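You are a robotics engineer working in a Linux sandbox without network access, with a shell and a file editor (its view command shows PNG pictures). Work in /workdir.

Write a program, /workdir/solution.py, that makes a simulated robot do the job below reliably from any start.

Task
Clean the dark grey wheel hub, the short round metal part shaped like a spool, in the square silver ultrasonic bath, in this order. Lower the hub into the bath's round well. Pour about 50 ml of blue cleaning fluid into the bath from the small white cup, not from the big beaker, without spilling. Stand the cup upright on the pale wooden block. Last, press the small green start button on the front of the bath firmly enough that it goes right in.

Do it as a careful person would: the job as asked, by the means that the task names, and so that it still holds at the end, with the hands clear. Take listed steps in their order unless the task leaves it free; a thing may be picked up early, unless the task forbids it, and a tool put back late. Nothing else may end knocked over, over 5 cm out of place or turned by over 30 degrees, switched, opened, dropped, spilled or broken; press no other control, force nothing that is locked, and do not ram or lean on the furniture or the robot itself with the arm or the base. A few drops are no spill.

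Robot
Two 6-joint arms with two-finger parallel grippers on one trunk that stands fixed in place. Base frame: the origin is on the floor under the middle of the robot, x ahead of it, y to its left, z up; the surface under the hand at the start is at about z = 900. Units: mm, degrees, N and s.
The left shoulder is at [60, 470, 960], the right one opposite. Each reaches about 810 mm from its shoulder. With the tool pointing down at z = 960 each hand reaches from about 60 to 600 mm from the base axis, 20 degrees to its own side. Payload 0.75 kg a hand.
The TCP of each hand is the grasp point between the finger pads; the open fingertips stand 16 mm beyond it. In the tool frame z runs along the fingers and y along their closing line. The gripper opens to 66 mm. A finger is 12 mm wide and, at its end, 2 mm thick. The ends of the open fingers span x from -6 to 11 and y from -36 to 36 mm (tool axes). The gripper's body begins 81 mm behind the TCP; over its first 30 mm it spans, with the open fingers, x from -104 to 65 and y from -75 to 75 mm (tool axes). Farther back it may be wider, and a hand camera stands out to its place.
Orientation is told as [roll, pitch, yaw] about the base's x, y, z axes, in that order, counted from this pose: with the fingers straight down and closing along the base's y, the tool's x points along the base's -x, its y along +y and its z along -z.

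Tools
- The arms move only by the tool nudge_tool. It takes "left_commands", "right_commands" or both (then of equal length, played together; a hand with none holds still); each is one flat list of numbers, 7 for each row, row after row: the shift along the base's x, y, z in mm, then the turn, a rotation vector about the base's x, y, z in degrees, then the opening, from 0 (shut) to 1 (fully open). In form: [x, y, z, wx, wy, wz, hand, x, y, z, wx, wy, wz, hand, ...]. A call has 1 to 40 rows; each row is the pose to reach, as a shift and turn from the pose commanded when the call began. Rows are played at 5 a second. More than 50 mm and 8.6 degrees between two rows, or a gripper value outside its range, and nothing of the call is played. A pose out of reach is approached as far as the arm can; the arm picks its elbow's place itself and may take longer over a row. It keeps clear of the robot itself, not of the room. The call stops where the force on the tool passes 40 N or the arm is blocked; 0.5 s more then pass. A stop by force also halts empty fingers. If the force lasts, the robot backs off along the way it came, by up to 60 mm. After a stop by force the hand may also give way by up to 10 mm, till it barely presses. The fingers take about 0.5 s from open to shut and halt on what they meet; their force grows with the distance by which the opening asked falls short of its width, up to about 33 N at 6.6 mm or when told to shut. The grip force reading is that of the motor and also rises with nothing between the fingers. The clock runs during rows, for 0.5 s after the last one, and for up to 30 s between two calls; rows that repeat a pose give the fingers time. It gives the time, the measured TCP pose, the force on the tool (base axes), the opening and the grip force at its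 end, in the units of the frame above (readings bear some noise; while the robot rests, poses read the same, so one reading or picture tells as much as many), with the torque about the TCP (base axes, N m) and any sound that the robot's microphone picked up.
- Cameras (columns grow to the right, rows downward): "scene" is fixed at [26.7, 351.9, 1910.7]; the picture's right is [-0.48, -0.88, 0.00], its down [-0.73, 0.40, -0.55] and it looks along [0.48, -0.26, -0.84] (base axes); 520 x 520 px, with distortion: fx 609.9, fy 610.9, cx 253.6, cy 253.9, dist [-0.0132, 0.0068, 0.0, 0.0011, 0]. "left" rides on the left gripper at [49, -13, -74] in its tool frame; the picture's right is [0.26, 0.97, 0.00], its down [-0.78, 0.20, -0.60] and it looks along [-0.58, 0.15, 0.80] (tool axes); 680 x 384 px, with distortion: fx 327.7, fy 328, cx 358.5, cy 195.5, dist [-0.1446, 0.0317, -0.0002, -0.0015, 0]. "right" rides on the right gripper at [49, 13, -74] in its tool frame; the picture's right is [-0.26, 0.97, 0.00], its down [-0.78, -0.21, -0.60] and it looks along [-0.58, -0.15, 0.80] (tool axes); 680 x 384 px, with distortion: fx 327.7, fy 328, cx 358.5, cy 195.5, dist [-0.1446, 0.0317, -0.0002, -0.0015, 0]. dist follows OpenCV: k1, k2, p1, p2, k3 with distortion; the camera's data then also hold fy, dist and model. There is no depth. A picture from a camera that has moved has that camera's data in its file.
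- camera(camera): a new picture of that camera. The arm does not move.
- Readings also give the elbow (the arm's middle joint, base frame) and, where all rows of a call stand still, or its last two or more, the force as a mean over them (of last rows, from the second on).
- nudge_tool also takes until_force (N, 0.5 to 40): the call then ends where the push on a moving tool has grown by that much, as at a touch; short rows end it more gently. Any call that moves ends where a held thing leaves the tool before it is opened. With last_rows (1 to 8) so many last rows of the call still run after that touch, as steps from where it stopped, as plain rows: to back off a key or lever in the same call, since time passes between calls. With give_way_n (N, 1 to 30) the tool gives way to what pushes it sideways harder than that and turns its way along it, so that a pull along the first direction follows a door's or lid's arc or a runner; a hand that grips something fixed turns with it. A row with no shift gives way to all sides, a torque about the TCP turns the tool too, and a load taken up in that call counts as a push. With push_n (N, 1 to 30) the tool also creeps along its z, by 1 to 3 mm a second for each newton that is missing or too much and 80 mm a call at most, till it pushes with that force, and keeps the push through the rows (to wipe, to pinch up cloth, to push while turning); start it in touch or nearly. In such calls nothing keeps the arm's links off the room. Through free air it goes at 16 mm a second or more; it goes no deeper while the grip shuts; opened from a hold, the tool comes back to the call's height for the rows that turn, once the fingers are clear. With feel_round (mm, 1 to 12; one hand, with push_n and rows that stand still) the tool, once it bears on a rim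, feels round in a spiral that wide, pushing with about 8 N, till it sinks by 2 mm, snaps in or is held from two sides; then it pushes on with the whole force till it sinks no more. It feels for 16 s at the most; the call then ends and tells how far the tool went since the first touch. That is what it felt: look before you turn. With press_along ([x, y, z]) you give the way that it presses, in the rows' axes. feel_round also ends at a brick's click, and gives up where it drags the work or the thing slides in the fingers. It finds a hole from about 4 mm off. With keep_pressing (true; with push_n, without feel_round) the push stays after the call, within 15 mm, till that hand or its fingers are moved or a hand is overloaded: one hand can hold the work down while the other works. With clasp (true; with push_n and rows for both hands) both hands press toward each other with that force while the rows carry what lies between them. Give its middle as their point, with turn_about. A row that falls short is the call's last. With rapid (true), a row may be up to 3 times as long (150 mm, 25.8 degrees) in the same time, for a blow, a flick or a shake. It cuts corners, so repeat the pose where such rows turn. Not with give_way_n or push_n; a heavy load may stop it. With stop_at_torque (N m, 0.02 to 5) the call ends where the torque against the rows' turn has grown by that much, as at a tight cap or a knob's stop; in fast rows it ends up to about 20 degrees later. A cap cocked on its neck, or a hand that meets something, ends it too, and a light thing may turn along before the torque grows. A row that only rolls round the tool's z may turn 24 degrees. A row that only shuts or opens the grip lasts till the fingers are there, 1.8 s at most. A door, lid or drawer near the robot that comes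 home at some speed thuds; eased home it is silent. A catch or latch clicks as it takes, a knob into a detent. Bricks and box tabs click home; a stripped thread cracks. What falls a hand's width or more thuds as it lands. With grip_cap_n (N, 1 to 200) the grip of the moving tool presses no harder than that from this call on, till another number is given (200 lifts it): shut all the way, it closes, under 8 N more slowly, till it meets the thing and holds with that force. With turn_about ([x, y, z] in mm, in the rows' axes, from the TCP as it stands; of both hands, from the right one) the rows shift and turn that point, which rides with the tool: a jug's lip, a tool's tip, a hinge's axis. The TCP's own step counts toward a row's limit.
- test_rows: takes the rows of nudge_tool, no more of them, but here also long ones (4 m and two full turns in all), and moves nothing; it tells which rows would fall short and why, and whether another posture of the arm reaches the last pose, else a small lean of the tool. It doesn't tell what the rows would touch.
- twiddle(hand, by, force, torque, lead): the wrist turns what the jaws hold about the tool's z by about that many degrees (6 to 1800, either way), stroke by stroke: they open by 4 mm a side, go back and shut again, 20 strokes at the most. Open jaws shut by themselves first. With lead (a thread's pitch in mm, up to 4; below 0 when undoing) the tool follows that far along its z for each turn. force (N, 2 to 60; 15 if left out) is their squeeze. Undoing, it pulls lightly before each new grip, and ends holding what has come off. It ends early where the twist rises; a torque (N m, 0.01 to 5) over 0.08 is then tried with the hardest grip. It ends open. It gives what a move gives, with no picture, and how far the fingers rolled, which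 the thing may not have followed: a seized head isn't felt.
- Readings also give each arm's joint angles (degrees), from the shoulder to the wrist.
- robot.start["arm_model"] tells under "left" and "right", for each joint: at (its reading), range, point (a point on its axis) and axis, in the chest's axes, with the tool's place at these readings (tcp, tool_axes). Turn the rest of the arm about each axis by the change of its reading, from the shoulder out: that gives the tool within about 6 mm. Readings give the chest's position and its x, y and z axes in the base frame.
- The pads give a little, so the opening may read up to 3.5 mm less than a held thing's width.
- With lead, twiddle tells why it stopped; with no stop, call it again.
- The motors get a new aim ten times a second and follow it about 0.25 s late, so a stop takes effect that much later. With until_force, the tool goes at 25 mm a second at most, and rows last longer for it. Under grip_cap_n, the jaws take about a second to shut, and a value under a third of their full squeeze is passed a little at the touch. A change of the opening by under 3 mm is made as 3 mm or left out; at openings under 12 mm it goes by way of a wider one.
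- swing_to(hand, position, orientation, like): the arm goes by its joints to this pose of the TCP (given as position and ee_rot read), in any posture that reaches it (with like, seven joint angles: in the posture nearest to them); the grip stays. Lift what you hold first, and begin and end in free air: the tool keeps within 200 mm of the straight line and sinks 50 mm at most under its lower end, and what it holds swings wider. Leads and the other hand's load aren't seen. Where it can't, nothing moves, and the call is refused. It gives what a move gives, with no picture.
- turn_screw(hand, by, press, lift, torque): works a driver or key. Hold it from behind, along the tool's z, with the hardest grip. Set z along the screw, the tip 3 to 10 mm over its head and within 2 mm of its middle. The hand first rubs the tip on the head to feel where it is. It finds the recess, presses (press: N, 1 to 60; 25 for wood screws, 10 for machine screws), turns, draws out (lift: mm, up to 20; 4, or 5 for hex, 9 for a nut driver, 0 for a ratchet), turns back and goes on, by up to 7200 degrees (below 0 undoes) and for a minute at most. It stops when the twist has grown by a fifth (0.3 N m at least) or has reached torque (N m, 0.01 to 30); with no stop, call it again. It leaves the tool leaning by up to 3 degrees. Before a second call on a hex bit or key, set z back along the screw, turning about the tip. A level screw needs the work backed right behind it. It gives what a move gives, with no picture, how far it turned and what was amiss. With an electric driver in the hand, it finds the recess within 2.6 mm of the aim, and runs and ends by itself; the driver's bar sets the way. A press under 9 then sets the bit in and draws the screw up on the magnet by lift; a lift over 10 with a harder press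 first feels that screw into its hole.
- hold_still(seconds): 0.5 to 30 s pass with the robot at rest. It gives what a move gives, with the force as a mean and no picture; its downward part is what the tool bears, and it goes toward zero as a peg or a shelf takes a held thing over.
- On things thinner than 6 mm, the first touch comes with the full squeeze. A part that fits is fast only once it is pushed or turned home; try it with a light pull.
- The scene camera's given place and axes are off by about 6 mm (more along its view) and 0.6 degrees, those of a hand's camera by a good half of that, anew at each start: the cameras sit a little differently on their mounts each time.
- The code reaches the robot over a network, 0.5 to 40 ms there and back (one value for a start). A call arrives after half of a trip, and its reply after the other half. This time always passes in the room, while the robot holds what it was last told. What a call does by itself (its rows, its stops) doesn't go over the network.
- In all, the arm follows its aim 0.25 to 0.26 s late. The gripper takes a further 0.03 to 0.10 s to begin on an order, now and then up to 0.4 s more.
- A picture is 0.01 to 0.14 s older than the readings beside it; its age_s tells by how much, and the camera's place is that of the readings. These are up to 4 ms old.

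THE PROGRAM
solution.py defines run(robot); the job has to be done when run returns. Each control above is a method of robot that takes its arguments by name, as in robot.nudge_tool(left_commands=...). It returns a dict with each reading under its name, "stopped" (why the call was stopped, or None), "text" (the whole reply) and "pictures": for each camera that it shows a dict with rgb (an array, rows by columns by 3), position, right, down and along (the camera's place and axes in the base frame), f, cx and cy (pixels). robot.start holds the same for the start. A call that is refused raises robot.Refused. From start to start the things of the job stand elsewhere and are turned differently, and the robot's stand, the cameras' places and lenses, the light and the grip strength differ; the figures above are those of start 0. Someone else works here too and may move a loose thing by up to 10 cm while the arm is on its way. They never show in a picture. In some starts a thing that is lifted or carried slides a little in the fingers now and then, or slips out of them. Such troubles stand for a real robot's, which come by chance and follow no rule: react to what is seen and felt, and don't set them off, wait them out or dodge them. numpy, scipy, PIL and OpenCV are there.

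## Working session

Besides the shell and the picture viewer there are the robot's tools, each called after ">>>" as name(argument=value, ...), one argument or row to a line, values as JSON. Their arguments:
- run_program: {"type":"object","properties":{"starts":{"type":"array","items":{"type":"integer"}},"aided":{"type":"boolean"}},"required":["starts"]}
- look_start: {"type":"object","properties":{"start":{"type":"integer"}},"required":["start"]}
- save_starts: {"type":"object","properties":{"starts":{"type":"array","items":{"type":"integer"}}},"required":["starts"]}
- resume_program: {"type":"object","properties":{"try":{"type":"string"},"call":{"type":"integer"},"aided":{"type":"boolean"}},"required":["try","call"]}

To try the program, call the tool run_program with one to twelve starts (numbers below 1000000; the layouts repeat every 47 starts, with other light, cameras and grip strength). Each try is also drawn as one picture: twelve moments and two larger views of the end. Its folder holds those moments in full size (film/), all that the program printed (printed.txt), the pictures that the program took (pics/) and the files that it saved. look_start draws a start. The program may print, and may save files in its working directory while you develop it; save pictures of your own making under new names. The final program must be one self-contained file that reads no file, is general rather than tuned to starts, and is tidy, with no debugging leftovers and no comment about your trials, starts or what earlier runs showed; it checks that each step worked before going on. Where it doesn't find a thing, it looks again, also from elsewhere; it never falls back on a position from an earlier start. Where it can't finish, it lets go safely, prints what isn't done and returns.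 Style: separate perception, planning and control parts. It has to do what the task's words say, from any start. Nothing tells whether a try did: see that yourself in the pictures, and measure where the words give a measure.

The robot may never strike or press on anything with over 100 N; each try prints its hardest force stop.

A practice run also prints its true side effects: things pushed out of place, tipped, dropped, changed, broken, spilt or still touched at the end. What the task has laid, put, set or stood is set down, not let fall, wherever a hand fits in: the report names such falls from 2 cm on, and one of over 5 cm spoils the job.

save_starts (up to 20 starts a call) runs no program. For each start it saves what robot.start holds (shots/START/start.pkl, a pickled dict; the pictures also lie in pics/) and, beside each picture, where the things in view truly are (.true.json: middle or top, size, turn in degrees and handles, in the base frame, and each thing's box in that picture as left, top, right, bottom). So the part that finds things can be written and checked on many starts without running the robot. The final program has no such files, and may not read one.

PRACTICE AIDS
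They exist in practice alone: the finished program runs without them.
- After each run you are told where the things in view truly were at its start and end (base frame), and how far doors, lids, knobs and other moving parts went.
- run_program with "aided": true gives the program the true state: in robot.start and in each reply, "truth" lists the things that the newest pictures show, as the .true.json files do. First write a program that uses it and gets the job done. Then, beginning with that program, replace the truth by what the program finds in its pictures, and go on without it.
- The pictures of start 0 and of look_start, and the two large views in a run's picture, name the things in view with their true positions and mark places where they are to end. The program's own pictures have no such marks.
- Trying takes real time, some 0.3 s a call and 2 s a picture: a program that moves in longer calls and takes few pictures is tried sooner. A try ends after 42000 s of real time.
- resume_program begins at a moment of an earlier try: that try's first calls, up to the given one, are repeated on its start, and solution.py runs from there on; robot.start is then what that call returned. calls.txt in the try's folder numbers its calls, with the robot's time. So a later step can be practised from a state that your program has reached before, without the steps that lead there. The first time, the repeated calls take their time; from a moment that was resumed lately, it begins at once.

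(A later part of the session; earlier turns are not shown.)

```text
truly, at the start (base frame, mm): wheel hub with a proud bearing middle [264.0, 292.0, 922.0], turned -117.0 degrees; ultrasonic bath middle [705.0, 297.0, 973.0], turned -99.0 degrees; degreaser cup middle [283.0, 189.0, 935.0], turned 178.0 degrees; pine offcut middle [403.0, 29.0, 917.0], turned 160.0 degrees; ultrasonic bath start button middle [591.0, 248.0, 935.0], slid to -0.0 (shut 0.0, open 4.0); beaker of cleaning fluid middle [418.0, 480.0, 965.0], turned 90.0 degrees; oily rag middle [320.0, 394.0, 902.0], its own corners [[375.0, 367.0, 901.0], [373.0, 367.0, 903.0], [265.0, 369.0, 903.0], [266.0, 369.0, 901.0]], 72% lying open; tarnished brass strip middle [279.0, -365.0, 906.0], turned 90.0 degrees; hub bearing middle [264.0, 292.0, 950.0], slid to 0.0 (shut 0.0, open 9.0); greasy sprocket middle [310.0, -600.0, 901.0], turned 90.0 degrees; red charger lead middle [401.0, 665.0, 908.0]; drill chuck middle [518.0, -750.0, 1243.0], turned to 0.0 degrees (shut 0.0, open 360.0); rusty steel bar middle [338.0, -150.0, 906.0], turned -90.0 degrees; car charger dial middle [597.0, 708.0, 975.0], turned to 0.0 degrees (shut 0.0, open 140.0)
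truly, at the end (base frame, mm): wheel hub with a proud bearing middle [675.0, 275.0, 999.0], turned -68.0 degrees; ultrasonic bath middle [710.0, 295.0, 973.0], turned -96.0 degrees; degreaser cup middle [404.0, 35.0, 969.0], turned 177.0 degrees; pine offcut middle [403.0, 29.0, 917.0], turned 160.0 degrees; ultrasonic bath start button middle [599.0, 242.0, 935.0], slid to -0.0 (shut 0.0, open 4.0); hub bearing middle [674.0, 275.0, 1026.0], slid to 0.0 (shut 0.0, open 9.0); tarnished brass strip middle [279.0, -365.0, 906.0], turned 90.0 degrees; beaker of cleaning fluid middle [418.0, 480.0, 965.0], turned 90.0 degrees; oily rag middle [320.0, 394.0, 902.0], its own corners [[375.0, 367.0, 901.0], [373.0, 367.0, 903.0], [265.0, 369.0, 903.0], [266.0, 369.0, 901.0]], 72% lying open; ultrasonic bath plug middle [837.0, 250.0, 1080.0], turned -90.0 degrees; rusty steel bar middle [338.0, -150.0, 906.0], turned -90.0 degrees; greasy sprocket middle [310.0, -600.0, 901.0], turned 90.0 degrees; speaker strip middle [763.0, 209.0, 1315.0], turned -97.0 degrees; earth strip middle [760.0, 326.0, 1315.0], turned -95.0 degrees; earth strips drawer middle [767.0, 313.0, 1323.0], slid to 0.0 (shut 0.0, open 115.0); speaker strips drawer middle [767.0, 198.0, 1323.0], slid to 0.0 (shut 0.0, open 115.0)
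truly, parts that move: ultrasonic bath start button slides from 0 (shut) to 4 (open) mm: -0 at the start, -0 to 4 on the way, -0 at the end; hub bearing slides from 0 (shut) to 9 (open) mm: 0 at the start, 0 to 0 on the way, 0 at the end; drill chuck turns from 0 (shut) to 360 (open) degrees: 0 at the start, 0 to 0 on the way, 0 at the end; car charger dial turns from 0 (shut) to 140 (open) degrees: 0 at the start, 0 to 0 on the way, 0 at the end; earth strips drawer slides from 0 (shut) to 115 (open) mm: 0 at the start, 0 to 0 on the way, 0 at the end; bell strips drawer slides from 0 (shut) to 115 (open) mm: 0 at the start, 0 to 0 on the way, 0 at the end; speaker strips drawer slides from 0 (shut) to 115 (open) mm: 0 at the start, 0 to 0 on the way, 0 at the end; speaker relays drawer slides from 0 (shut) to 115 (open) mm: 0 at the start, 0 to 0 on the way, 0 at the end
Done: hub in the well, 53 ml poured, cup on the block, start button pressed.

start 5052: the program ran to its end; ended at 127 s after 89 calls; force stops 0; side effects: none; picture: runs/054_start5052/film.png
truly, at the start (base frame, mm): wheel hub with a proud bearing middle [253.0, 96.0, 922.0], turned -151.0 degrees; ultrasonic bath middle [616.0, 100.0, 970.0], turned -90.0 degrees; degreaser cup middle [384.0, 26.0, 935.0], turned -145.0 degrees; pine offcut middle [267.0, -121.0, 917.0], turned 75.0 degrees; ultrasonic bath start button middle [510.0, 35.0, 935.0], slid to -0.0 (shut 0.0, open 4.0); red charger clip middle [438.0, 510.0, 946.0], turned 90.0 degrees; red charger lead middle [401.0, 465.0, 908.0]; tarnished brass strip middle [279.0, -565.0, 906.0], turned 90.0 degrees; black charger clip middle [438.0, 590.0, 946.0], turned 90.0 degrees; rusty steel bar middle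 [338.0, -350.0, 906.0], turned -90.0 degrees; beaker of cleaning fluid middle [418.0, 280.0, 965.0], turned 90.0 degrees; black charger lead middle [401.0, 635.0, 908.0]; car charger dial middle [597.0, 508.0, 975.0], turned to 0.0 degrees (shut 0.0, open 140.0); bench polisher switch middle [565.0, -350.0, 934.0], turned to -14.0 degrees (shut -14.0, open 14.0); oily rag middle [320.0, 194.0, 902.0], its own corners [[375.0, 167.0, 901.0], [373.0, 167.0, 903.0], [265.0, 169.0, 903.0], [266.0, 169.0, 901.0]], 72% lying open; wire wheel and mop middle [638.0, -350.0, 1030.0], turned to 0.0 degrees (shut 0.0, open 360.0)
truly, at the end (base frame, mm): wheel hub with a proud bearing middle [600.0, 66.0, 996.0], turned -149.0 degrees; ultrasonic bath middle [616.0, 100.0, 970.0], turned -90.0 degrees; degreaser cup middle [264.0, -123.0, 969.0], turned -161.0 degrees; pine offcut middle [267.0, -121.0, 917.0], turned 75.0 degrees; ultrasonic bath start button middle [510.0, 35.0, 935.0], slid to -0.0 (shut 0.0, open 4.0); hub bearing middle [600.0, 66.0, 1024.0], slid to 0.0 (shut 0.0, open 9.0); oily rag middle [320.0, 194.0, 902.0], its own corners [[375.0, 167.0, 901.0], [373.0, 167.0, 903.0], [265.0, 169.0, 903.0], [266.0, 169.0, 901.0]], 72% lying open; beaker of cleaning fluid middle [418.0, 280.0, 965.0], turned 90.0 degrees; rusty steel bar middle [338.0, -350.0, 906.0], turned -90.0 degrees; tarnished brass strip middle [279.0, -565.0, 906.0], turned 90.0 degrees; ultrasonic bath cord middle [798.0, 74.0, 938.0]; ultrasonic bath plug middle [837.0, 50.0, 1080.0], turned -90.0 degrees; bench polisher switch middle [565.0, -350.0, 934.0], turned to -14.0 degrees (shut -14.0, open 14.0); wire wheel and mop middle [638.0, -350.0, 1030.0], turned to 0.0 degrees (shut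 0.0, open 360.0); speaker strips drawer middle [767.0, -2.0, 1323.0], slid to 0.0 (shut 0.0, open 115.0); earth strips drawer middle [767.0, 112.0, 1323.0], slid to 0.0 (shut 0.0, open 115.0)
truly, parts that move: ultrasonic bath start button slides from 0 (shut) to 4 (open) mm: -0 at the start, -0 to 4 on the way, -0 at the end; car charger dial turns from 0 (shut) to 140 (open) degrees: 0 at the start, 0 to 0 on the way, 0 at the end; bench polisher switch turns from -14 (shut) to 14 (open) degrees: -14 at the start, -14 to -14 on the way, -14 at the end; wire wheel and mop turns from 0 (shut) to 360 (open) degrees: 0 at the start, 0 to 0 on the way, 0 at the end; hub bearing slides from 0 (shut) to 9 (open) mm: 0 at the start, 0 to 0 on the way, 0 at the end; earth strips drawer slides from 0 (shut) to 115 (open) mm: 0 at the start, 0 to 0 on the way, 0 at the end; speaker relays drawer slides from 0 (shut) to 115 (open) mm: 0 at the start, 0 to 0 on the way, 0 at the end; speaker strips drawer slides from 0 (shut) to 115 (open) mm: 0 at the start, 0 to 0 on the way, 0 at the end
Done: hub in the well, 49 ml poured, cup on the block, start button pressed.

start 5059: the program ran to its end; ended at 140 s after 96 calls; force stops 0; side effects: none; picture: runs/054_start5059/film.png
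truly, at the start (base frame, mm): wheel hub with a proud bearing middle [345.0, 171.0, 922.0], turned -84.0 degrees; ultrasonic bath middle [698.0, 168.0, 970.0], turned -102.0 degrees; degreaser cup middle [352.0, 262.0, 935.0], turned 179.0 degrees; pine offcut middle [438.0, 1.0, 917.0], turned -80.0 degrees; ultrasonic bath start button middle [580.0, 127.0, 935.0], slid to -0.0 (shut 0.0, open 4.0); tarnished brass strip middle [329.0, -415.0, 906.0], turned 90.0 degrees; beaker of cleaning fluid middle [468.0, 430.0, 965.0], turned 90.0 degrees; oily rag middle [370.0, 344.0, 902.0], its own corners [[425.0, 317.0, 901.0], [423.0, 317.0, 903.0], [315.0, 319.0, 903.0], [316.0, 319.0, 901.0]], 72% lying open; greasy sprocket middle [360.0, -650.0, 901.0], turned 90.0 degrees; red charger lead middle [451.0, 615.0, 908.0]; red charger clip middle [488.0, 660.0, 946.0], turned 90.0 degrees; hub bearing middle [345.0, 171.0, 950.0], slid to 0.0 (shut 0.0, open 9.0); rusty steel bar middle [388.0, -200.0, 906.0], turned -90.0 degrees; black charger clip middle [488.0, 740.0, 946.0], turned 90.0 degrees; black charger lead middle [451.0, 785.0, 908.0]; car charger dial middle [647.0, 658.0, 975.0], turned to 0.0 degrees (shut 0.0, open 140.0)
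truly, at the end (base frame, mm): wheel hub with a proud bearing middle [690.0, 199.0, 996.0], turned 12.0 degrees; ultrasonic bath middle [703.0, 167.0, 970.0], turned -101.0 degrees; degreaser cup middle [440.0, 0.0, 969.0], turned 164.0 degrees; pine offcut middle [438.0, 1.0, 917.0], turned -80.0 degrees; ultrasonic bath start button middle [587.0, 122.0, 935.0], slid to -0.0 (shut 0.0, open 4.0); hub bearing middle [690.0, 199.0, 1024.0], slid to 0.0 (shut 0.0, open 9.0); tarnished brass strip middle [329.0, -415.0, 906.0], turned 90.0 degrees; oily rag middle [370.0, 344.0, 902.0], its own corners [[425.0, 317.0, 901.0], [423.0, 317.0, 903.0], [315.0, 319.0, 903.0], [316.0, 319.0, 901.0]], 72% lying open; beaker of cleaning fluid middle [468.0, 430.0, 965.0], turned 90.0 degrees; rusty steel bar middle [388.0, -200.0, 906.0], turned -90.0 degrees; ultrasonic bath cord middle [865.0, 168.0, 943.0]; ultrasonic bath plug middle [887.0, 200.0, 1080.0], turned -90.0 degrees; bench polisher switch middle [615.0, -200.0, 934.0], turned to -14.0 degrees (shut -14.0, open 14.0); greasy sprocket middle [360.0, -650.0, 901.0], turned 90.0 degrees; wire wheel and mop middle [688.0, -200.0, 1030.0], turned to 0.0 degrees (shut 0.0, open 360.0); speaker strip middle [813.0, 159.0, 1315.0], turned -97.0 degrees
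truly, parts that move: ultrasonic bath start button slides from 0 (shut) to 4 (open) mm: -0 at the start, -0 to 4 on the way, -0 at the end; hub bearing slides from 0 (shut) to 9 (open) mm: 0 at the start, 0 to 0 on the way, 0 at the end; car charger dial turns from 0 (shut) to 140 (open) degrees: 0 at the start, 0 to 0 on the way, 0 at the end; earth strips drawer slides from 0 (shut) to 115 (open) mm: 0 at the start, 0 to 0 on the way, 0 at the end; speaker strips drawer slides from 0 (shut) to 115 (open) mm: 0 at the start, 0 to 0 on the way, 0 at the end; bell strips drawer slides from 0 (shut) to 115 (open) mm: 0 at the start, 0 to 0 on the way, 0 at the end; bench polisher switch turns from -14 (shut) to 14 (open) degrees: -14 at the start, -14 to -14 on the way, -14 at the end; wire wheel and mop turns from 0 (shut) to 360 (open) degrees: 0 at the start, 0 to 0 on the way, 0 at the end
Done: hub in the well, 48 ml poured, cup on the block, start button pressed.

start 5066: the program ran to its end; ended at 213 s after 148 calls; force stops 0; side effects: none; picture: runs/054_start5066/film.png
truly, at the start (base frame, mm): wheel hub with a proud bearing middle [274.0, 93.0, 922.0], turned -167.0 degrees; ultrasonic bath middle [676.0, 224.0, 970.0], turned -97.0 degrees; degreaser cup middle [443.0, 109.0, 935.0], turned 115.0 degrees; pine offcut middle [292.0, -39.0, 917.0], turned -9.0 degrees; ultrasonic bath start button middle [564.0, 172.0, 935.0], slid to -0.0 (shut 0.0, open 4.0); tarnished brass strip middle [279.0, -515.0, 906.0], turned 90.0 degrees; red charger clip middle [438.0, 560.0, 946.0], turned 90.0 degrees; beaker of cleaning fluid middle [418.0, 330.0, 965.0], turned 90.0 degrees; red charger lead middle [401.0, 515.0, 908.0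]; rusty steel bar middle [338.0, -300.0, 906.0], turned -90.0 degrees; oily rag middle [320.0, 244.0, 902.0], its own corners [[375.0, 217.0, 901.0], [373.0, 217.0, 903.0], [265.0, 219.0, 903.0], [266.0, 219.0, 901.0]], 72% lying open; black charger lead middle [401.0, 685.0, 908.0]; car charger dial middle [597.0, 558.0, 975.0], turned to 0.0 degrees (shut 0.0, open 140.0); greasy sprocket middle [310.0, -750.0, 901.0], turned 90.0 degrees; bench polisher switch middle [565.0, -300.0, 934.0], turned to -14.0 degrees (shut -14.0, open 14.0); wire wheel and mop middle [638.0, -300.0, 1030.0], turned to 0.0 degrees (shut 0.0, open 360.0)
truly, at the end (base frame, mm): wheel hub with a proud bearing middle [669.0, 184.0, 996.0], turned -105.0 degrees; ultrasonic bath middle [680.0, 224.0, 970.0], turned -95.0 degrees; degreaser cup middle [294.0, -41.0, 969.0], turned 83.0 degrees; pine offcut middle [292.0, -39.0, 917.0], turned -9.0 degrees; ultrasonic bath start button middle [568.0, 169.0, 935.0], slid to -0.0 (shut 0.0, open 4.0); hub bearing middle [669.0, 184.0, 1024.0], slid to 0.0 (shut 0.0, open 9.0); beaker of cleaning fluid middle [418.0, 330.0, 965.0], turned 90.0 degrees; oily rag middle [320.0, 244.0, 902.0], its own corners [[375.0, 217.0, 901.0], [373.0, 217.0, 903.0], [265.0, 219.0, 903.0], [266.0, 219.0, 901.0]], 72% lying open; rusty steel bar middle [338.0, -300.0, 906.0], turned -90.0 degrees; tarnished brass strip middle [279.0, -515.0, 906.0], turned 90.0 degrees; ultrasonic bath cord middle [814.0, 151.0, 940.0]; ultrasonic bath plug middle [837.0, 100.0, 1080.0], turned -90.0 degrees; earth strip middle [760.0, 176.0, 1315.0], turned -95.0 degrees; red charger lead middle [401.0, 515.0, 908.0]; bench polisher switch middle [565.0, -300.0, 934.0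], turned to -14.0 degrees (shut -14.0, open 14.0); earth strips drawer middle [767.0, 162.0, 1323.0], slid to 0.0 (shut 0.0, open 115.0)
truly, parts that move: ultrasonic bath start button slides from 0 (shut) to 4 (open) mm: -0 at the start, -0 to 4 on the way, -0 at the end; car charger dial turns from 0 (shut) to 140 (open) degrees: 0 at the start, 0 to 0 on the way, 0 at the end; bench polisher switch turns from -14 (shut) to 14 (open) degrees: -14 at the start, -14 to -14 on the way, -14 at the end; wire wheel and mop turns from 0 (shut) to 360 (open) degrees: 0 at the start, 0 to 0 on the way, 0 at the end; hub bearing slides from 0 (shut) to 9 (open) mm: 0 at the start, 0 to 0 on the way, 0 at the end; bell strips drawer slides from 0 (shut) to 115 (open) mm: 0 at the start, 0 to 0 on the way, 0 at the end; earth strips drawer slides from 0 (shut) to 115 (open) mm: 0 at the start, 0 to 0 on the way, 0 at the end; trailer strips drawer slides from 0 (shut) to 115 (open) mm: 0 at the start, 0 to 0 on the way, 0 at the end
Setback: stopped in row 9 (left hand): the held thing left the tool; the commanded pose is now the measured one
Done: hub in the well, 48 ml poured, cup on the block, start button pressed.

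start 5073: the program ran to its end; ended at 147 s after 95 calls; force stops 0; side effects: none; picture: runs/054_start5073/film.png
truly, at the start (base frame, mm): wheel hub with a proud bearing middle [287.0, 126.0, 922.0], turned -178.0 degrees; ultrasonic bath middle [682.0, 230.0, 970.0], turned -107.0 degrees; degreaser cup middle [415.0, 132.0, 935.0], turned -37.0 degrees; pine offcut middle [330.0, -85.0, 917.0], turned -9.0 degrees; ultrasonic bath start button middle [561.0, 198.0, 935.0], slid to -0.0 (shut 0.0, open 4.0); beaker of cleaning fluid middle [418.0, 380.0, 965.0], turned 90.0 degrees; tarnished brass strip middle [279.0, -465.0, 906.0], turned 90.0 degrees; red charger lead middle [401.0, 565.0, 908.0]; red charger clip middle [438.0, 610.0, 946.0], turned 90.0 degrees; oily rag middle [320.0, 294.0, 902.0], its own corners [[375.0, 267.0, 901.0], [373.0, 267.0, 903.0], [265.0, 269.0, 903.0], [266.0, 269.0, 901.0]], 72% lying open; black charger clip middle [438.0, 690.0, 946.0], turned 90.0 degrees; rusty steel bar middle [338.0, -250.0, 906.0], turned -90.0 degrees; greasy sprocket middle [310.0, -700.0, 901.0], turned 90.0 degrees; car charger dial middle [597.0, 608.0, 975.0], turned to 0.0 degrees (shut 0.0, open 140.0); black charger lead middle [401.0, 735.0, 908.0]; hub bearing middle [287.0, 126.0, 950.0], slid to 0.0 (shut 0.0, open 9.0)
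truly, at the end (base frame, mm): wheel hub with a proud bearing middle [704.0, 261.0, 996.0], turned -118.0 degrees; ultrasonic bath middle [688.0, 228.0, 970.0], turned -105.0 degrees; degreaser cup middle [328.0, -88.0, 969.0], turned -71.0 degrees; pine offcut middle [330.0, -85.0, 917.0], turned -9.0 degrees; ultrasonic bath start button middle [568.0, 192.0, 935.0], slid to -0.0 (shut 0.0, open 4.0); beaker of cleaning fluid middle [418.0, 380.0, 965.0], turned 90.0 degrees; hub bearing middle [704.0, 261.0, 1024.0], slid to 0.0 (shut 0.0, open 9.0); oily rag middle [320.0, 294.0, 902.0], its own corners [[375.0, 267.0, 901.0], [373.0, 267.0, 903.0], [265.0, 269.0, 903.0], [266.0, 269.0, 901.0]], 72% lying open; tarnished brass strip middle [279.0, -465.0, 906.0], turned 90.0 degrees; rusty steel bar middle [338.0, -250.0, 906.0], turned -90.0 degrees; ultrasonic bath plug middle [837.0, 150.0, 1080.0], turned -90.0 degrees; ultrasonic bath cord middle [822.0, 178.0, 938.0]; bench polisher switch middle [565.0, -250.0, 934.0], turned to -14.0 degrees (shut -14.0, open 14.0); wire wheel and mop middle [638.0, -250.0, 1030.0], turned to 0.0 degrees (shut 0.0, open 360.0); earth strips drawer middle [767.0, 213.0, 1323.0], slid to 0.0 (shut 0.0, open 115.0); red charger lead middle [401.0, 565.0, 908.0]
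truly, parts that move: ultrasonic bath start button slides from 0 (shut) to 4 (open) mm: -0 at the start, -0 to 4 on the way, -0 at the end; car charger dial turns from 0 (shut) to 140 (open) degrees: 0 at the start, 0 to 0 on the way, 0 at the end; hub bearing slides from 0 (shut) to 9 (open) mm: 0 at the start, 0 to 0 on the way, 0 at the end; bench polisher switch turns from -14 (shut) to 14 (open) degrees: -14 at the start, -14 to -14 on the way, -14 at the end; wire wheel and mop turns from 0 (shut) to 360 (open) degrees: 0 at the start, 0 to 0 on the way, 0 at the end; bell strips drawer slides from 0 (shut) to 115 (open) mm: 0 at the start, 0 to 0 on the way, 0 at the end; earth strips drawer slides from 0 (shut) to 115 (open) mm: 0 at the start, 0 to 0 on the way, 0 at the end; trailer strips drawer slides from 0 (shut) to 115 (open) mm: 0 at the start, 0 to 0 on the way, 0 at the end
Done: hub in the well, 51 ml poured, cup on the block, start button pressed.

start 5080: the program ran to its end; ended at 124 s after 90 calls; force stops 0; side effects: none; picture: runs/054_start5080/film.png
truly, at the start (base frame, mm): wheel hub with a proud bearing middle [272.0, 101.0, 922.0], turned 65.0 degrees; ultrasonic bath middle [616.0, 150.0, 970.0], turned -90.0 degrees; degreaser cup middle [461.0, -15.0, 935.0], turned -42.0 degrees; pine offcut middle [476.0, -155.0, 917.0], turned 36.0 degrees; ultrasonic bath start button middle [510.0, 85.0, 935.0], slid to -0.0 (shut 0.0, open 4.0); tarnished brass strip middle [279.0, -515.0, 906.0], turned 90.0 degrees; red charger clip middle [438.0, 560.0, 946.0], turned 90.0 degrees; beaker of cleaning fluid middle [418.0, 330.0, 965.0], turned 90.0 degrees; red charger lead middle [401.0, 515.0, 908.0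]; rusty steel bar middle [338.0, -300.0, 906.0], turned -90.0 degrees; oily rag middle [320.0, 244.0, 902.0], its own corners [[375.0, 217.0, 901.0], [373.0, 217.0, 903.0], [265.0, 219.0, 903.0], [266.0, 219.0, 901.0]], 72% lying open; black charger lead middle [401.0, 685.0, 908.0]; car charger dial middle [597.0, 558.0, 975.0], turned to 0.0 degrees (shut 0.0, open 140.0); greasy sprocket middle [310.0, -750.0, 901.0], turned 90.0 degrees; bench polisher switch middle [565.0, -300.0, 934.0], turned to -14.0 degrees (shut -14.0, open 14.0); wire wheel and mop middle [638.0, -300.0, 1030.0], turned to 0.0 degrees (shut 0.0, open 360.0)
truly, at the end (base frame, mm): wheel hub with a proud bearing middle [601.0, 113.0, 996.0], turned 80.0 degrees; ultrasonic bath middle [617.0, 150.0, 970.0], turned -90.0 degrees; degreaser cup middle [470.0, -148.0, 969.0], turned -65.0 degrees; pine offcut middle [476.0, -155.0, 917.0], turned 36.0 degrees; ultrasonic bath start button middle [511.0, 84.0, 935.0], slid to -0.0 (shut 0.0, open 4.0); hub bearing middle [601.0, 113.0, 1024.0], slid to 0.0 (shut 0.0, open 9.0); oily rag middle [320.0, 244.0, 902.0], its own corners [[375.0, 217.0, 901.0], [373.0, 217.0, 903.0], [265.0, 219.0, 903.0], [266.0, 219.0, 901.0]], 72% lying open; beaker of cleaning fluid middle [418.0, 330.0, 965.0], turned 90.0 degrees; rusty steel bar middle [338.0, -300.0, 906.0], turned -90.0 degrees; tarnished brass strip middle [279.0, -515.0, 906.0], turned 90.0 degrees; bench polisher switch middle [565.0, -300.0, 934.0], turned to -14.0 degrees (shut -14.0, open 14.0); wire wheel and mop middle [638.0, -300.0, 1030.0], turned to 0.0 degrees (shut 0.0, open 360.0); ultrasonic bath cord middle [799.0, 124.0, 938.0]; ultrasonic bath plug middle [837.0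, 100.0, 1080.0], turned -90.0 degrees; speaker strips drawer middle [767.0, 48.0, 1323.0], slid to 0.0 (shut 0.0, open 115.0); earth strips drawer middle [767.0, 162.0, 1323.0], slid to 0.0 (shut 0.0, open 115.0)
truly, parts that move: ultrasonic bath start button slides from 0 (shut) to 4 (open) mm: -0 at the start, -0 to 4 on the way, -0 at the end; car charger dial turns from 0 (shut) to 140 (open) degrees: 0 at the start, 0 to 0 on the way, 0 at the end; bench polisher switch turns from -14 (shut) to 14 (open) degrees: -14 at the start, -14 to -14 on the way, -14 at the end; wire wheel and mop turns from 0 (shut) to 360 (open) degrees: 0 at the start, 0 to 0 on the way, 0 at the end; hub bearing slides from 0 (shut) to 9 (open) mm: 0 at the start, 0 to 0 on the way, 0 at the end; bell strips drawer slides from 0 (shut) to 115 (open) mm: 0 at the start, 0 to 0 on the way, 0 at the end; earth strips drawer slides from 0 (shut) to 115 (open) mm: 0 at the start, 0 to 0 on the way, 0 at the end; speaker strips drawer slides from 0 (shut) to 115 (open) mm: 0 at the start, 0 to 0 on the way, 0 at the end
Done: hub in the well, 51 ml poured, cup on the block, start button pressed.
```

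View /workdir/runs/054_start5003/film.png

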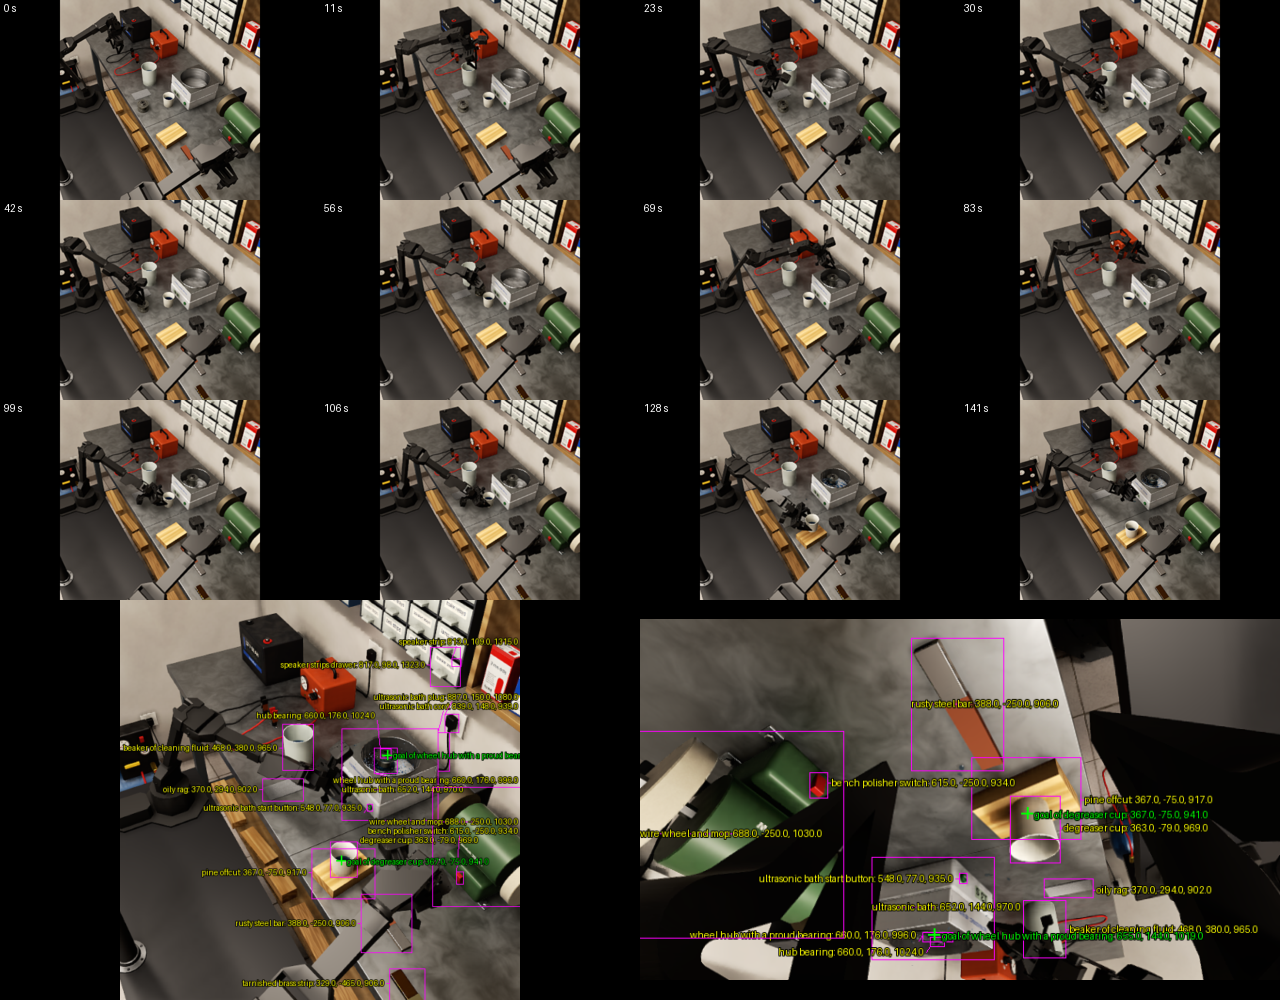

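```bash
cd /workdir && ls runs/054_start5003 runs/054_start5003/pics | head -120 && cut -c1-200 runs/054_start5003/calls.txt | tail -50
```

```text
runs/054_start5003:
calls.txt
film
film.png
pics
printed.txt
solution.py

runs/054_start5003/pics:
000_left.json
000_left.png
000_right.json
000_right.png
000_scene.json
000_scene.png
002_scene.json
002_scene.png
005_left.json
005_left.png
007_left.json
007_left.png
008_right.json
008_right.png
012_left.json
012_left.png
013_right.json
013_right.png
016_left.json
016_left.png
017_left.json
017_left.png
020_left.json
020_left.png
024_left.json
024_left.png
033_left.json
033_left.png
036_left.json
036_left.png
041_left.json
041_left.png
046_left.json
046_left.png
049_left.json
049_left.png
052_left.json
052_left.png
054_left.json
054_left.png
055_right.json
055_right.png
059_left.json
059_left.png
064_left.json
064_left.png
067_left.json
067_left.png
068_right.json
068_right.png
070_left.json
070_left.png
071_right.json
071_right.png
074_left.json
074_left.png
078_left.json
078_left.png
081_left.json
081_left.png
086_left.json
086_left.png
089_left.json
089_left.png
093_left.json
093_left.png
094_left.json
094_left.png
097_left.json
097_left.png
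098_right.json
098_right.png
099_right.json
099_right.png
101_left.json
101_left.png
104_left.json
104_left.png
105_right.json
105_right.png
110_right.json
110_right.png
111_left.json
111_left.png
46 60.4 s camera
47 60.5 s camera
48 63.4 s nudge_tool
49 64.8 s nudge_tool
50 64.8 s camera
51 66.6 s nudge_tool
52 69.3 s nudge_tool
53 73.1 s nudge_tool
54 73.2 s camera
55 77.8 s nudge_tool
56 77.8 s camera
57 78.3 s camera
58 82.7 s nudge_tool
59 82.8 s camera
60 83.3 s camera
61 86.1 s nudge_tool
62 86.1 s camera
63 93.7 s nudge_tool
64 94.6 s nudge_tool
65 94.6 s camera
66 96.4 s nudge_tool
67 97.3 s nudge_tool
68 97.3 s camera
69 99.1 s nudge_tool
70 100.0 s nudge_tool
71 101.0 s nudge_tool
72 101.0 s camera
73 102.6 s nudge_tool
74 103.5 s nudge_tool
75 103.6 s camera
76 106.1 s nudge_tool
77 107.5 s nudge_tool
78 107.5 s camera
79 107.6 s camera
80 114.8 s nudge_tool
81 114.9 s camera
82 115.0 s camera
83 115.0 s camera
84 120.6 s nudge_tool
85 120.7 s camera
86 127.7 s nudge_tool
87 127.7 s camera
88 127.8 s camera
89 129.3 s nudge_tool
90 131.5 s nudge_tool
91 136.4 s nudge_tool
92 136.5 s camera
93 136.5 s camera
94 138.9 s nudge_tool
95 140.8 s nudge_tool
```

```bash
cd /workdir && wc -l src/*.py && sed -n 1,420p src/e_job.py
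```

```text
   121 src/a_head.py
   588 src/b_percep.py
   607 src/c_plan.py
   243 src/d_control.py
   617 src/e_job.py
  2176 total
# ----------------------------------------------------------------------------
# Control: looking
# ----------------------------------------------------------------------------

LOOSE_AREA, BATH_AREA = np.array([(170.0, -475.0), (660.0, 475.0)]), np.array([(450.0, -500.0), (830.0, 500.0)])
WATCH_SPREAD, MOUNT_SEEN = (50, 50, 3, 1, 1, 20), 0.85
MOST_MOVED = 130.0  # how far from its last place a thing is sought in the same picture


def area_of(shape, flank):
    """Where on the bench a thing is sought; the small things toward the working arm's side."""
    return BATH_AREA if shape is BATH else LOOSE_AREA + [0.0, 145.0 * flank]


class HandCamera:
    def __init__(self, robot, arm, things):
        self.robot, self.arm, self.things = robot, arm, things
        view = View(robot.start["pictures"][arm.side])
        self.mount, self.mount_support = arm.home.inverse() @ view.pose, SEEN
        self.adjust(view, arm.home)

    def adjust(self, view, tool):
        """Corrects the camera's place on the hand, till a picture has clearly borne it out."""
        if self.mount_support < MOUNT_SEEN and self.arm.width > FULL_OPENING - 1:
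            fingers = locate_fingers(view, tool)
            say("MOUNT", self.arm.side, round(fingers.support, 2)) if fingers.support < MOUNT_SEEN else None  # DEV
            if fingers.support > self.mount_support:
                self.mount, self.mount_support = fingers.pose.inverse() @ view.pose, fingers.support
                view.pose = tool @ self.mount

    def view(self, over_cup=False):
        """A new picture; the fingers are masked unless the cup's mouth lies in front of them."""
        reply, tool = self.robot.camera(camera=self.arm.side), self.arm.tool
        view = View(reply["pictures"][self.arm.side])
        view.pose = tool @ self.mount
        self.adjust(view, tool)
        if not over_cup:
            hide_fingers(view, tool, self.arm.width)
        dev_pic(self.arm, self.arm.side, reply, view, "")  # DEV
        return view


class Eyes(HandCamera):
    """The working hand's camera; each look at a standing thing also corrects the arm's readings."""

    def __init__(self, robot, arm, things):
        super().__init__(robot, arm, things)
        self.offsets = {}

    def look(self, shape, around=MOST_MOVED, height=BENCH_Z, least_in_view=0.25):
        """Finds a standing thing near where it was last seen; tells whether it is there."""
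        believed = self.things[shape].upright(shape.pivot)
        view = self.view(over_cup=shape is CUP and length(believed.at - self.arm.tool.at) < 70)
        sighting = locate(view, shape, self.things, believed.shifted(UP * (height - believed.at[2])), around, HAND_SPREAD)
        dev_fit(shape, sighting)  # DEV
        doubtful = sighting.in_view < 0.7 and length((sighting.pose.at - believed.at)[:2]) > 30
        if sighting.support < (WELL_SEEN if doubtful else SEEN) or sighting.in_view < least_in_view:
            return False
        if shape is CUP: print("  fluid", measure_fluid(view, sighting.pose))  # DEV
        calibration, seen = self.arm.calibration, self.arm.tool.inverse() @ sighting.pose
        noise = np.hypot([0.6, 0.6, 1.0 + length(seen.at) / 60], sighting.doubt[[4, 3, 2]])
        calibration.learn(self.arm.q, seen, height, noise)
        pose = self.arm.tool @ seen
        self.things[shape] = pose.upright(shape.pivot) if pose.lean > 2.0 else pose
        self.offsets[shape] = calibration.offsets
        print("     offsets", calibration.offsets.round(1), "now", pose.at.round(1), round(pose.lean, 1), "doubt", sighting.doubt.round(1))  # DEV
        return True

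    def recall(self, shape):
        """Goes back to the corrections that held where this thing was last looked at."""
        self.arm.calibration.offsets = self.offsets[shape]

    def held(self, shape, grip):
        """The tool in the frame of the thing that it holds, or None if that is unclear, and the picture."""
        view = self.view(over_cup=shape is CUP)
        sighting = locate_held(view, shape, self.arm.tool, grip)
        dev_fit(shape, sighting, "held")  # DEV
        return sighting.pose.inverse() @ self.arm.tool if sighting.support > SEEN else None, view


class Watch(HandCamera):
    """The idle hand's camera, which stands still and tells whether things have been moved."""

    def __init__(self, robot, arm, things):
        super().__init__(robot, arm, things)
        self.noted = {}

    def park(self):
        """Turns the camera to the bath and the block, and the bench round them."""
        kinematics, offsets = self.arm.kinematics, np.arange(-90, 91, 30)
        groups = [self.things[shape].place(lattice(offsets, offsets, heights))
                  for shape, heights in ((BATH, (40, 140)), (BLOCK, (20, 100))) if shape in self.things]
        self.arm.swing(kinematics.inverse(plan_watch(kinematics, self.view(), self.mount, groups)))
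        self.noted = {}

    def note(self, shape):
        """Keeps where this camera is as judged by a thing that the working hand has just looked at."""
        view, believed = self.view(), self.things[shape].upright(shape.pivot)
        yaws = [bearing_of(believed.axes[:, 0]) + turned for turned in (-5, 0, 5)]
        sighting = locate(view, shape, self.things, believed, 70.0, (50, 50, 20, 3, 3, 6), yaws)
        dev_fit(shape, sighting, "note")  # DEV
        self.noted.pop(shape, None)
        if sighting.support > SEEN:
            self.noted[shape] = believed @ sighting.pose.inverse() @ view.pose, sighting.support

    def view_by(self, shape, hidden):
        view = self.view()
        view.pose = self.noted[shape][0]
        for points in hidden:
            view.hide(points)
        dev_pose(view)  # DEV
        return view

    def moved(self, shape, hidden):
        """Tells whether a noted thing now stands elsewhere, and takes up its new place."""
        if shape not in self.noted:
            return False
        view, believed, support = self.view_by(shape, hidden), self.things[shape].upright(shape.pivot), self.noted[shape][1]
        sighting = refine(view, shape, believed, WATCH_SPREAD, 4)
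        dev_fit(shape, sighting, "check")  # DEV
        if sighting.support < 0.85 * support:
            found = search(view, shape, self.things, believed.at[:2] - 120, believed.at[:2] + 120, [BENCH_Z], WATCH_SPREAD)
            dev_fit(shape, found, "search")  # DEV
            if found.support > max(sighting.support + 0.1, SEEN) and found.in_view > 0.3:
                sighting = found
        if sighting.support < SEEN or length((sighting.pose.at - believed.at)[:2]) < 6:
            return False
        self.things[shape] = standing(*sighting.pose.at[:2], believed.at[2], bearing_of(sighting.pose.axes[:, 0]))
        return True

    def sees_cup_on_block(self):
        if BLOCK not in self.noted:
            return False
        sighting = refine(self.view_by(BLOCK, []), CUP, self.things[CUP].upright(), (15, 15, 3, 2, 2, 1), 8)
        dev_fit(CUP, sighting, "stands")  # DEV
        return sighting.support > SEEN and on_block(self.things[BLOCK], sighting.pose)


def on_block(block, cup):
    x, y, z = block.upright(BLOCK.pivot).local(cup.at)
    return cup.lean < 8 and abs(z - BLOCK_HEIGHT) < 12 and np.all(np.abs([x, y]) < BLOCK_HALF - 12)


# ----------------------------------------------------------------------------
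# Control: the steps of the job
# ----------------------------------------------------------------------------

DOSE, DOSE_SHORTFALL = 50.0, 12.0
POUR_RATE, POUR_MARGIN = 35.0, 16.0
BRISK = 3.0
HUB_FORCE, CUP_FORCE = 200.0, 16.0
FIRM_PINCH, LEAST_PINCH = 7.8, 6.0  # mm of the bearing between the fingers
PRESS_DEPTH, PRESS_STEP = 7.0, 7.0  # the button clicks early; one step more takes it right in
PRESS_TRAIL = 2.5  # the soft arm lands about so much inward of and below its aim as it reaches out
MOST_CUP_SWING = 10.0  # a cup that has swung farther in the fingers hangs loose and is taken anew
DOWNWARD_VIEWS, ROLLED_VIEWS, WELL_VIEWS = (5, 15, -5, 25, 35), (45, 55, 65, 75, 35), (20, 25, 30)  # tilts of the hand


def required(plan, what):
    if plan is None:
        raise Setback("there is no way to " + what)
    return plan


class Job:
    def __init__(self, robot):
        self.robot, self.things, self.surveys = robot, {}, []
        self.assign(Arm(robot, "left"), Arm(robot, "right"))
        self.held = self.grip = self.grip_width = self.clear_spot = self.hub_spot = None
        self.full = self.volume = self.ending = None

    def assign(self, working, watching):
        self.arm, self.kinematics = working, working.kinematics
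        self.eyes, self.watch = Eyes(self.robot, working, self.things), Watch(self.robot, watching, self.things)
        self.side = self.kinematics.flank  # to which side of the arm's plane the hand swings when it holds the cup

    def hand_over(self):
        """Lets the other arm work if that is nearer to the bath; tells whether it is."""
        other, bath = self.watch.arm, self.things.get(BATH)
        if not bath or other.kinematics.distance(bath.at) >= self.kinematics.distance(bath.at):
            return False
        self.step_aside()
        self.assign(other, self.arm)
        self.survey([BATH, BEAKER, CUP, HUB, BLOCK])
        return True

    def step_aside(self):
        aside = self.kinematics.swung(self.arm.home, 45.0 * self.kinematics.flank)
        if length(self.arm.tool.at - self.arm.home.at) > 5:
            self.arm.travel(aside, HUB_TRAVEL_Z)
        else:
            self.arm.swing(self.kinematics.inverse(aside))

    # Finding things

    def survey(self, shapes):
        """Finds things roughly with the scene camera, with the arm out of its sight lines."""
        self.step_aside()
        reply = self.robot.camera(camera="scene")
        view = View(reply["pictures"]["scene"])
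        self.surveys.append(view)
        dev_pic(self.arm, "scene", reply, view, "")  # DEV
        for shape in shapes:
            sighting = search(view, shape, self.things, *area_of(shape, self.kinematics.flank), [BENCH_Z], SCENE_SPREAD)
            dev_fit(shape, sighting)  # DEV
            self.things.pop(shape, None)
            if sighting.support > SEEN:
                self.things[shape] = sighting.pose

    def turn_to(self, point, distance, tilts, side=0):
        """Brings the hand's camera to see a point; tells whether there is a way to."""
        pose = plan_view(self.kinematics, self.eyes.mount, self.things, point, distance, tilts, side)
        if pose:
            self.arm.travel(pose, TRAVEL_Z)
        return pose is not None

    def sweep(self, shape):
        """Seeks a thing all over the bench with the hand's camera."""
        (low, high), sightings = area_of(shape, self.kinematics.flank), []
        for share in (0.75, 0.5, 0.25):
            point = np.array([(low[0] + high[0]) / 2, low[1] + share * (high[1] - low[1]), BENCH_Z])
            if self.turn_to(point, 380, DOWNWARD_VIEWS):
                corners, heights = np.clip([point[:2] - 260, point[:2] + 260], low, high), BENCH_Z + np.array([0, -18, 18])
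                sightings.append(search(self.eyes.view(), shape, self.things, *corners, heights, HAND_SPREAD))
                dev_fit(shape, sightings[-1], "sweep")  # DEV
        if sightings and best_seen(sightings).support > SEEN:
            self.things[shape] = best_seen(sightings).pose

    def visit(self, shape, distance, side=0, height=BENCH_Z, around=MOST_MOVED):
        """Looks at a thing from close by; tells whether it is there."""
        point = self.things[shape].place(shape.pivot * 0.7)
        turned = side and self.turn_to(point, distance, ROLLED_VIEWS, side) or self.turn_to(point, distance, DOWNWARD_VIEWS)
        return turned and self.eyes.look(shape, around, height)

    def find(self, shape, distance, side=0):
        """Visits a thing; if it is not where it was, seeks it from above and then all over the bench."""
        for seek in (None, lambda: self.survey([shape]), lambda: self.sweep(shape)):
            if seek:
                seek()
            if shape in self.things and self.visit(shape, distance, side):
                return
        self.things.pop(shape, None)
        raise Setback("the %s is nowhere to be seen" % shape.name)

    def confirm(self, shape):
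        """Looks at the thing that the hand is closing in on; it must not have gone from its place."""
        former = self.things[shape]
        if not self.eyes.look(shape, around=20.0) or length((self.things[shape].at - former.at)[:2]) > 12:
            raise Setback("the %s is no longer where it was" % shape.name)

    def in_the_way(self):
        """What the working hand and its load hide from the watching camera."""
        tool = self.arm.tool
        return [hand_points(tool, self.arm.width), (tool @ self.grip.inverse()).place(CUP_BODY if self.held is CUP else HUB_BODY)]

    # Taking and letting go

    def lift(self, shape, width):
        """Lifts the thing that the fingers have shut on."""
        arm = self.arm
        print("width", arm.width, arm.reply[arm.side + "_grasp_force"])  # DEV
        if abs(arm.width - width) > 5:
            raise Setback("the fingers have missed the " + shape.name)
        self.held, self.grip, self.grip_width = shape, self.things.pop(shape).inverse() @ arm.tool, arm.width
        self.note_clear_spot()
        arm.move(arm.tool.shifted(30 * UP), pace=0.6)
        self.check_grip()

    def note_clear_spot(self):
        """Keeps the place under the held thing, and how the fingers' closing line runs, in case it has to be set down."""
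        tool = self.arm.tool
        self.clear_spot = standing(*(tool @ self.grip.inverse()).at[:2], BENCH_Z, bearing_of(tool.axes[:, 1]))

    def on_clear_spot(self):
        return self.clear_spot @ standing(0, 0, 0, -bearing_of(self.grip.axes[:, 1])) @ self.grip

    def check_grip(self):
        """Sees how the held thing sits now; if the picture is unclear, the fingers must not have felt it slide."""
        if self.arm.width < 20:
            raise Setback("the %s has slipped out" % self.held.name)
        grip, view = self.eyes.held(self.held, self.grip)
        if grip:
            self.grip, self.grip_width = grip, self.arm.width
        elif abs(self.arm.width - self.grip_width) > 1.0:
            raise Setback("the %s has slid in the fingers" % self.held.name)
        print("     grip", self.grip.at.round(1), "tilt %.1f" % (180 - self.grip.lean), "width", self.arm.width, "t", self.arm.reply["t"], "pinch", pinched_height(self.grip))  # DEV
        return view

    def release(self, opening):
        """The motion that lets go of the thing where it stands."""
        self.things[self.held], self.held = self.arm.tool @ self.grip.inverse(), None
        return Motion(self.arm).relax().fingers(opening, 1)

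    def let_go(self):
        """Sets down what the hand still holds on the last clear spot, and draws the hand back."""
        arm = self.arm
        if self.held and arm.width > 20:
            self.eyes.recall(self.held)
            for _ in range(2):
                arm.travel(self.on_clear_spot().shifted(25 * UP), HUB_TRAVEL_Z, within=3.0)
                self.grip = self.eyes.held(self.held, self.grip)[0] or self.grip
            arm.lower(self.on_clear_spot())
            arm.perform(self.release(FULL_OPENING), free=False)
        self.held = None
        motion = Motion(arm).fingers(FULL_OPENING, 1)
        arm.perform(motion.through(withdrawn(self.kinematics, arm.tool)) if arm.tool.at[2] < TRAVEL_Z else motion)

    # The steps

    def look_round(self):
        self.survey([BATH, BEAKER, CUP, HUB, BLOCK])
        self.hand_over()
        self.find(BATH, 400)
        if self.hand_over():
            self.find(BATH, 400)
        self.succeeds(lambda: self.find(BEAKER, 280))
        self.watch.park()

    def right_hub(self):
        """Takes the hub that has fallen on its side by its waist and stands it up where it last stood."""
        arm, things = self.arm, self.things
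        area = area_of(HUB, self.kinematics.flank)
        things[LYING_HUB] = required(fallen_hub(self.surveys[0], self.surveys[-1], things, *area), "find the hub")
        if not self.visit(LYING_HUB, 220, around=28.0):
            raise Setback("the hub does not lie where it seemed to")
        grip = required(plan_waist_grip(self.kinematics, things), "reach the lying hub")
        spot = things[LYING_HUB].at if self.hub_spot is None else self.hub_spot
        arm.travel(backed(things[LYING_HUB] @ grip, 70), TRAVEL_Z, within=3.0)
        arm.opening = WAIST_OPENING
        for back in (45, 20, 0):
            self.confirm(LYING_HUB)
            if (things[LYING_HUB] @ grip).axes[:, 1] @ arm.tool.axes[:, 1] < 0:  # from so near, its two ends look alike
                things[LYING_HUB] = things[LYING_HUB] @ standing(0, 0, 0, 180)
            arm.move(backed(things[LYING_HUB] @ grip, back), within=1.5 if back else None, pace=0.6, free=back > 0)
            print("  off", (backed(things[LYING_HUB] @ grip, back).local(arm.tool.at)).round(1))  # DEV
        arm.grip(HUB_FORCE)
        say("  waist", arm.width)  # DEV
        self.lift(LYING_HUB, 2 * WAIST_RADIUS)
        down, back = required(plan_righting(self.kinematics, things, self.grip, spot), "stand the hub up")
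        arm.travel(down.shifted(25 * UP), TRAVEL_Z, within=3.0)
        if not arm.lower(down):
            raise Setback("the bench does not bear the hub")
        arm.move(back, pace=0.4, free=False, after=self.release(FULL_OPENING).hold(2))
        things[HUB] = standing(*things.pop(LYING_HUB).at[:2])

    def take_hub(self, tilt):
        arm, things = self.arm, self.things
        things.pop(LYING_HUB, None)
        if not self.succeeds(lambda: self.find(HUB, 220)):
            self.right_hub()
            self.find(HUB, 220)
        if not (CUP in things and self.eyes.look(CUP, around=30.0, least_in_view=0.5)):
            self.find(CUP, 260)
            self.find(HUB, 220)
        heading, self.hub_spot = required(plan_hub_grip(self.kinematics, things, tilt), "reach the hub"), things[HUB].at
        arm.move(backed(on(things[HUB], hub_grip(heading, tilt)), 45, 15), within=3.0)
        self.confirm(HUB)
        self.pinch_bearing(hub_grip(heading, tilt))
        skew = np.interp(arm.width, (FLAT_WIDTH, SKEW_WIDTH), (0.0, MOST_SKEW))
        for turned in (skew, -skew):
            if arm.width > FLAT_WIDTH + 0.6:
                self.pinch_bearing(hub_grip(heading + turned, tilt))
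        self.lift(HUB, 2 * BEARING_RADIUS - 1)
        self.check_pinch()

    def pinch_bearing(self, grip):
        """Sets the fingertips down on the hub's shoulder, as deep beside the bearing as they go, and shuts them."""
        arm, things = self.arm, self.things
        opened = Motion(arm).relax().fingers(HUB_OPENING, 2).through(backed(arm.tool, 0, 6))
        arm.move(backed(on(things[HUB], grip), 0, 15), within=1.5, after=opened)
        self.confirm(HUB)
        for _ in range(5):
            arm.move(backed(on(things[HUB], grip), 0, 7), within=1.3)
            arm.move(backed(on(things[HUB], grip), 0, -2.5), free=False)
            self.confirm(HUB)
            print("  off", (about_z(-bearing_of(grip.axes[:, 2])) @ (arm.tool.at - on(things[HUB], grip).at)).round(1), "pinch", pinched_height(things[HUB].inverse() @ arm.tool))  # DEV
            if pinched_height(things[HUB].inverse() @ arm.tool) > FIRM_PINCH:
                break
        arm.grip(HUB_FORCE)
        say("  closed on", arm.width)  # DEV

    def check_pinch(self):
        if pinched_height(self.grip) < LEAST_PINCH:
            raise Setback("the hub sits badly in the fingers")

    def way_into_well(self, grip):
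        return required(plan_well(self.kinematics, self.things[BATH], grip, self.side)[1], "reach into the well")

    def lower_hub(self):
        arm, things = self.arm, self.things
        if BATH not in things:
            self.find(BATH, 400)
        if self.sees_hub_in_well():
            return
        if CUP in things:
            self.side = (plan_cup_grip(self.kinematics, things, self.side) or (0, self.side))[1]
        if not (self.turn_to(things[BATH].place([-50.0, 0.0, 90.0]), 260, WELL_VIEWS) and self.eyes.look(BATH)):
            self.find(BATH, 400)
        self.watch.note(BATH)
        self.take_hub(required(plan_hub_tilt(self.kinematics, things[BATH], self.side), "reach into the well"))
        self.eyes.recall(BATH)
        low_way = plan_low_carry(self.kinematics, things, arm.tool, self.grip) if {CUP, BEAKER} <= set(things) else []
        print("  low way", [p.at.round(0) for p in low_way])  # DEV
        if low_way:
            arm.move(*low_way)
            self.note_clear_spot()
            self.check_grip()
            self.check_pinch()
        for _ in range(3):
            arm.travel(self.way_into_well(self.grip)[0], HUB_TRAVEL_Z, pace=1.8)
            self.check_grip()
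            if not self.watch.moved(BATH, self.in_the_way()):
                break
        way = self.way_into_well(self.grip)
        arm.move(*way[:-1], pace=0.8, slack=20.0)
        if not arm.lower(way[-1]):
            arm.move(*way[-2::-1], pace=0.8, slack=20.0)
            raise Setback("the well's floor does not bear the hub")
        self.check_grip()
        arm.perform(self.release(HUB_OPENING + 4), free=False)
```

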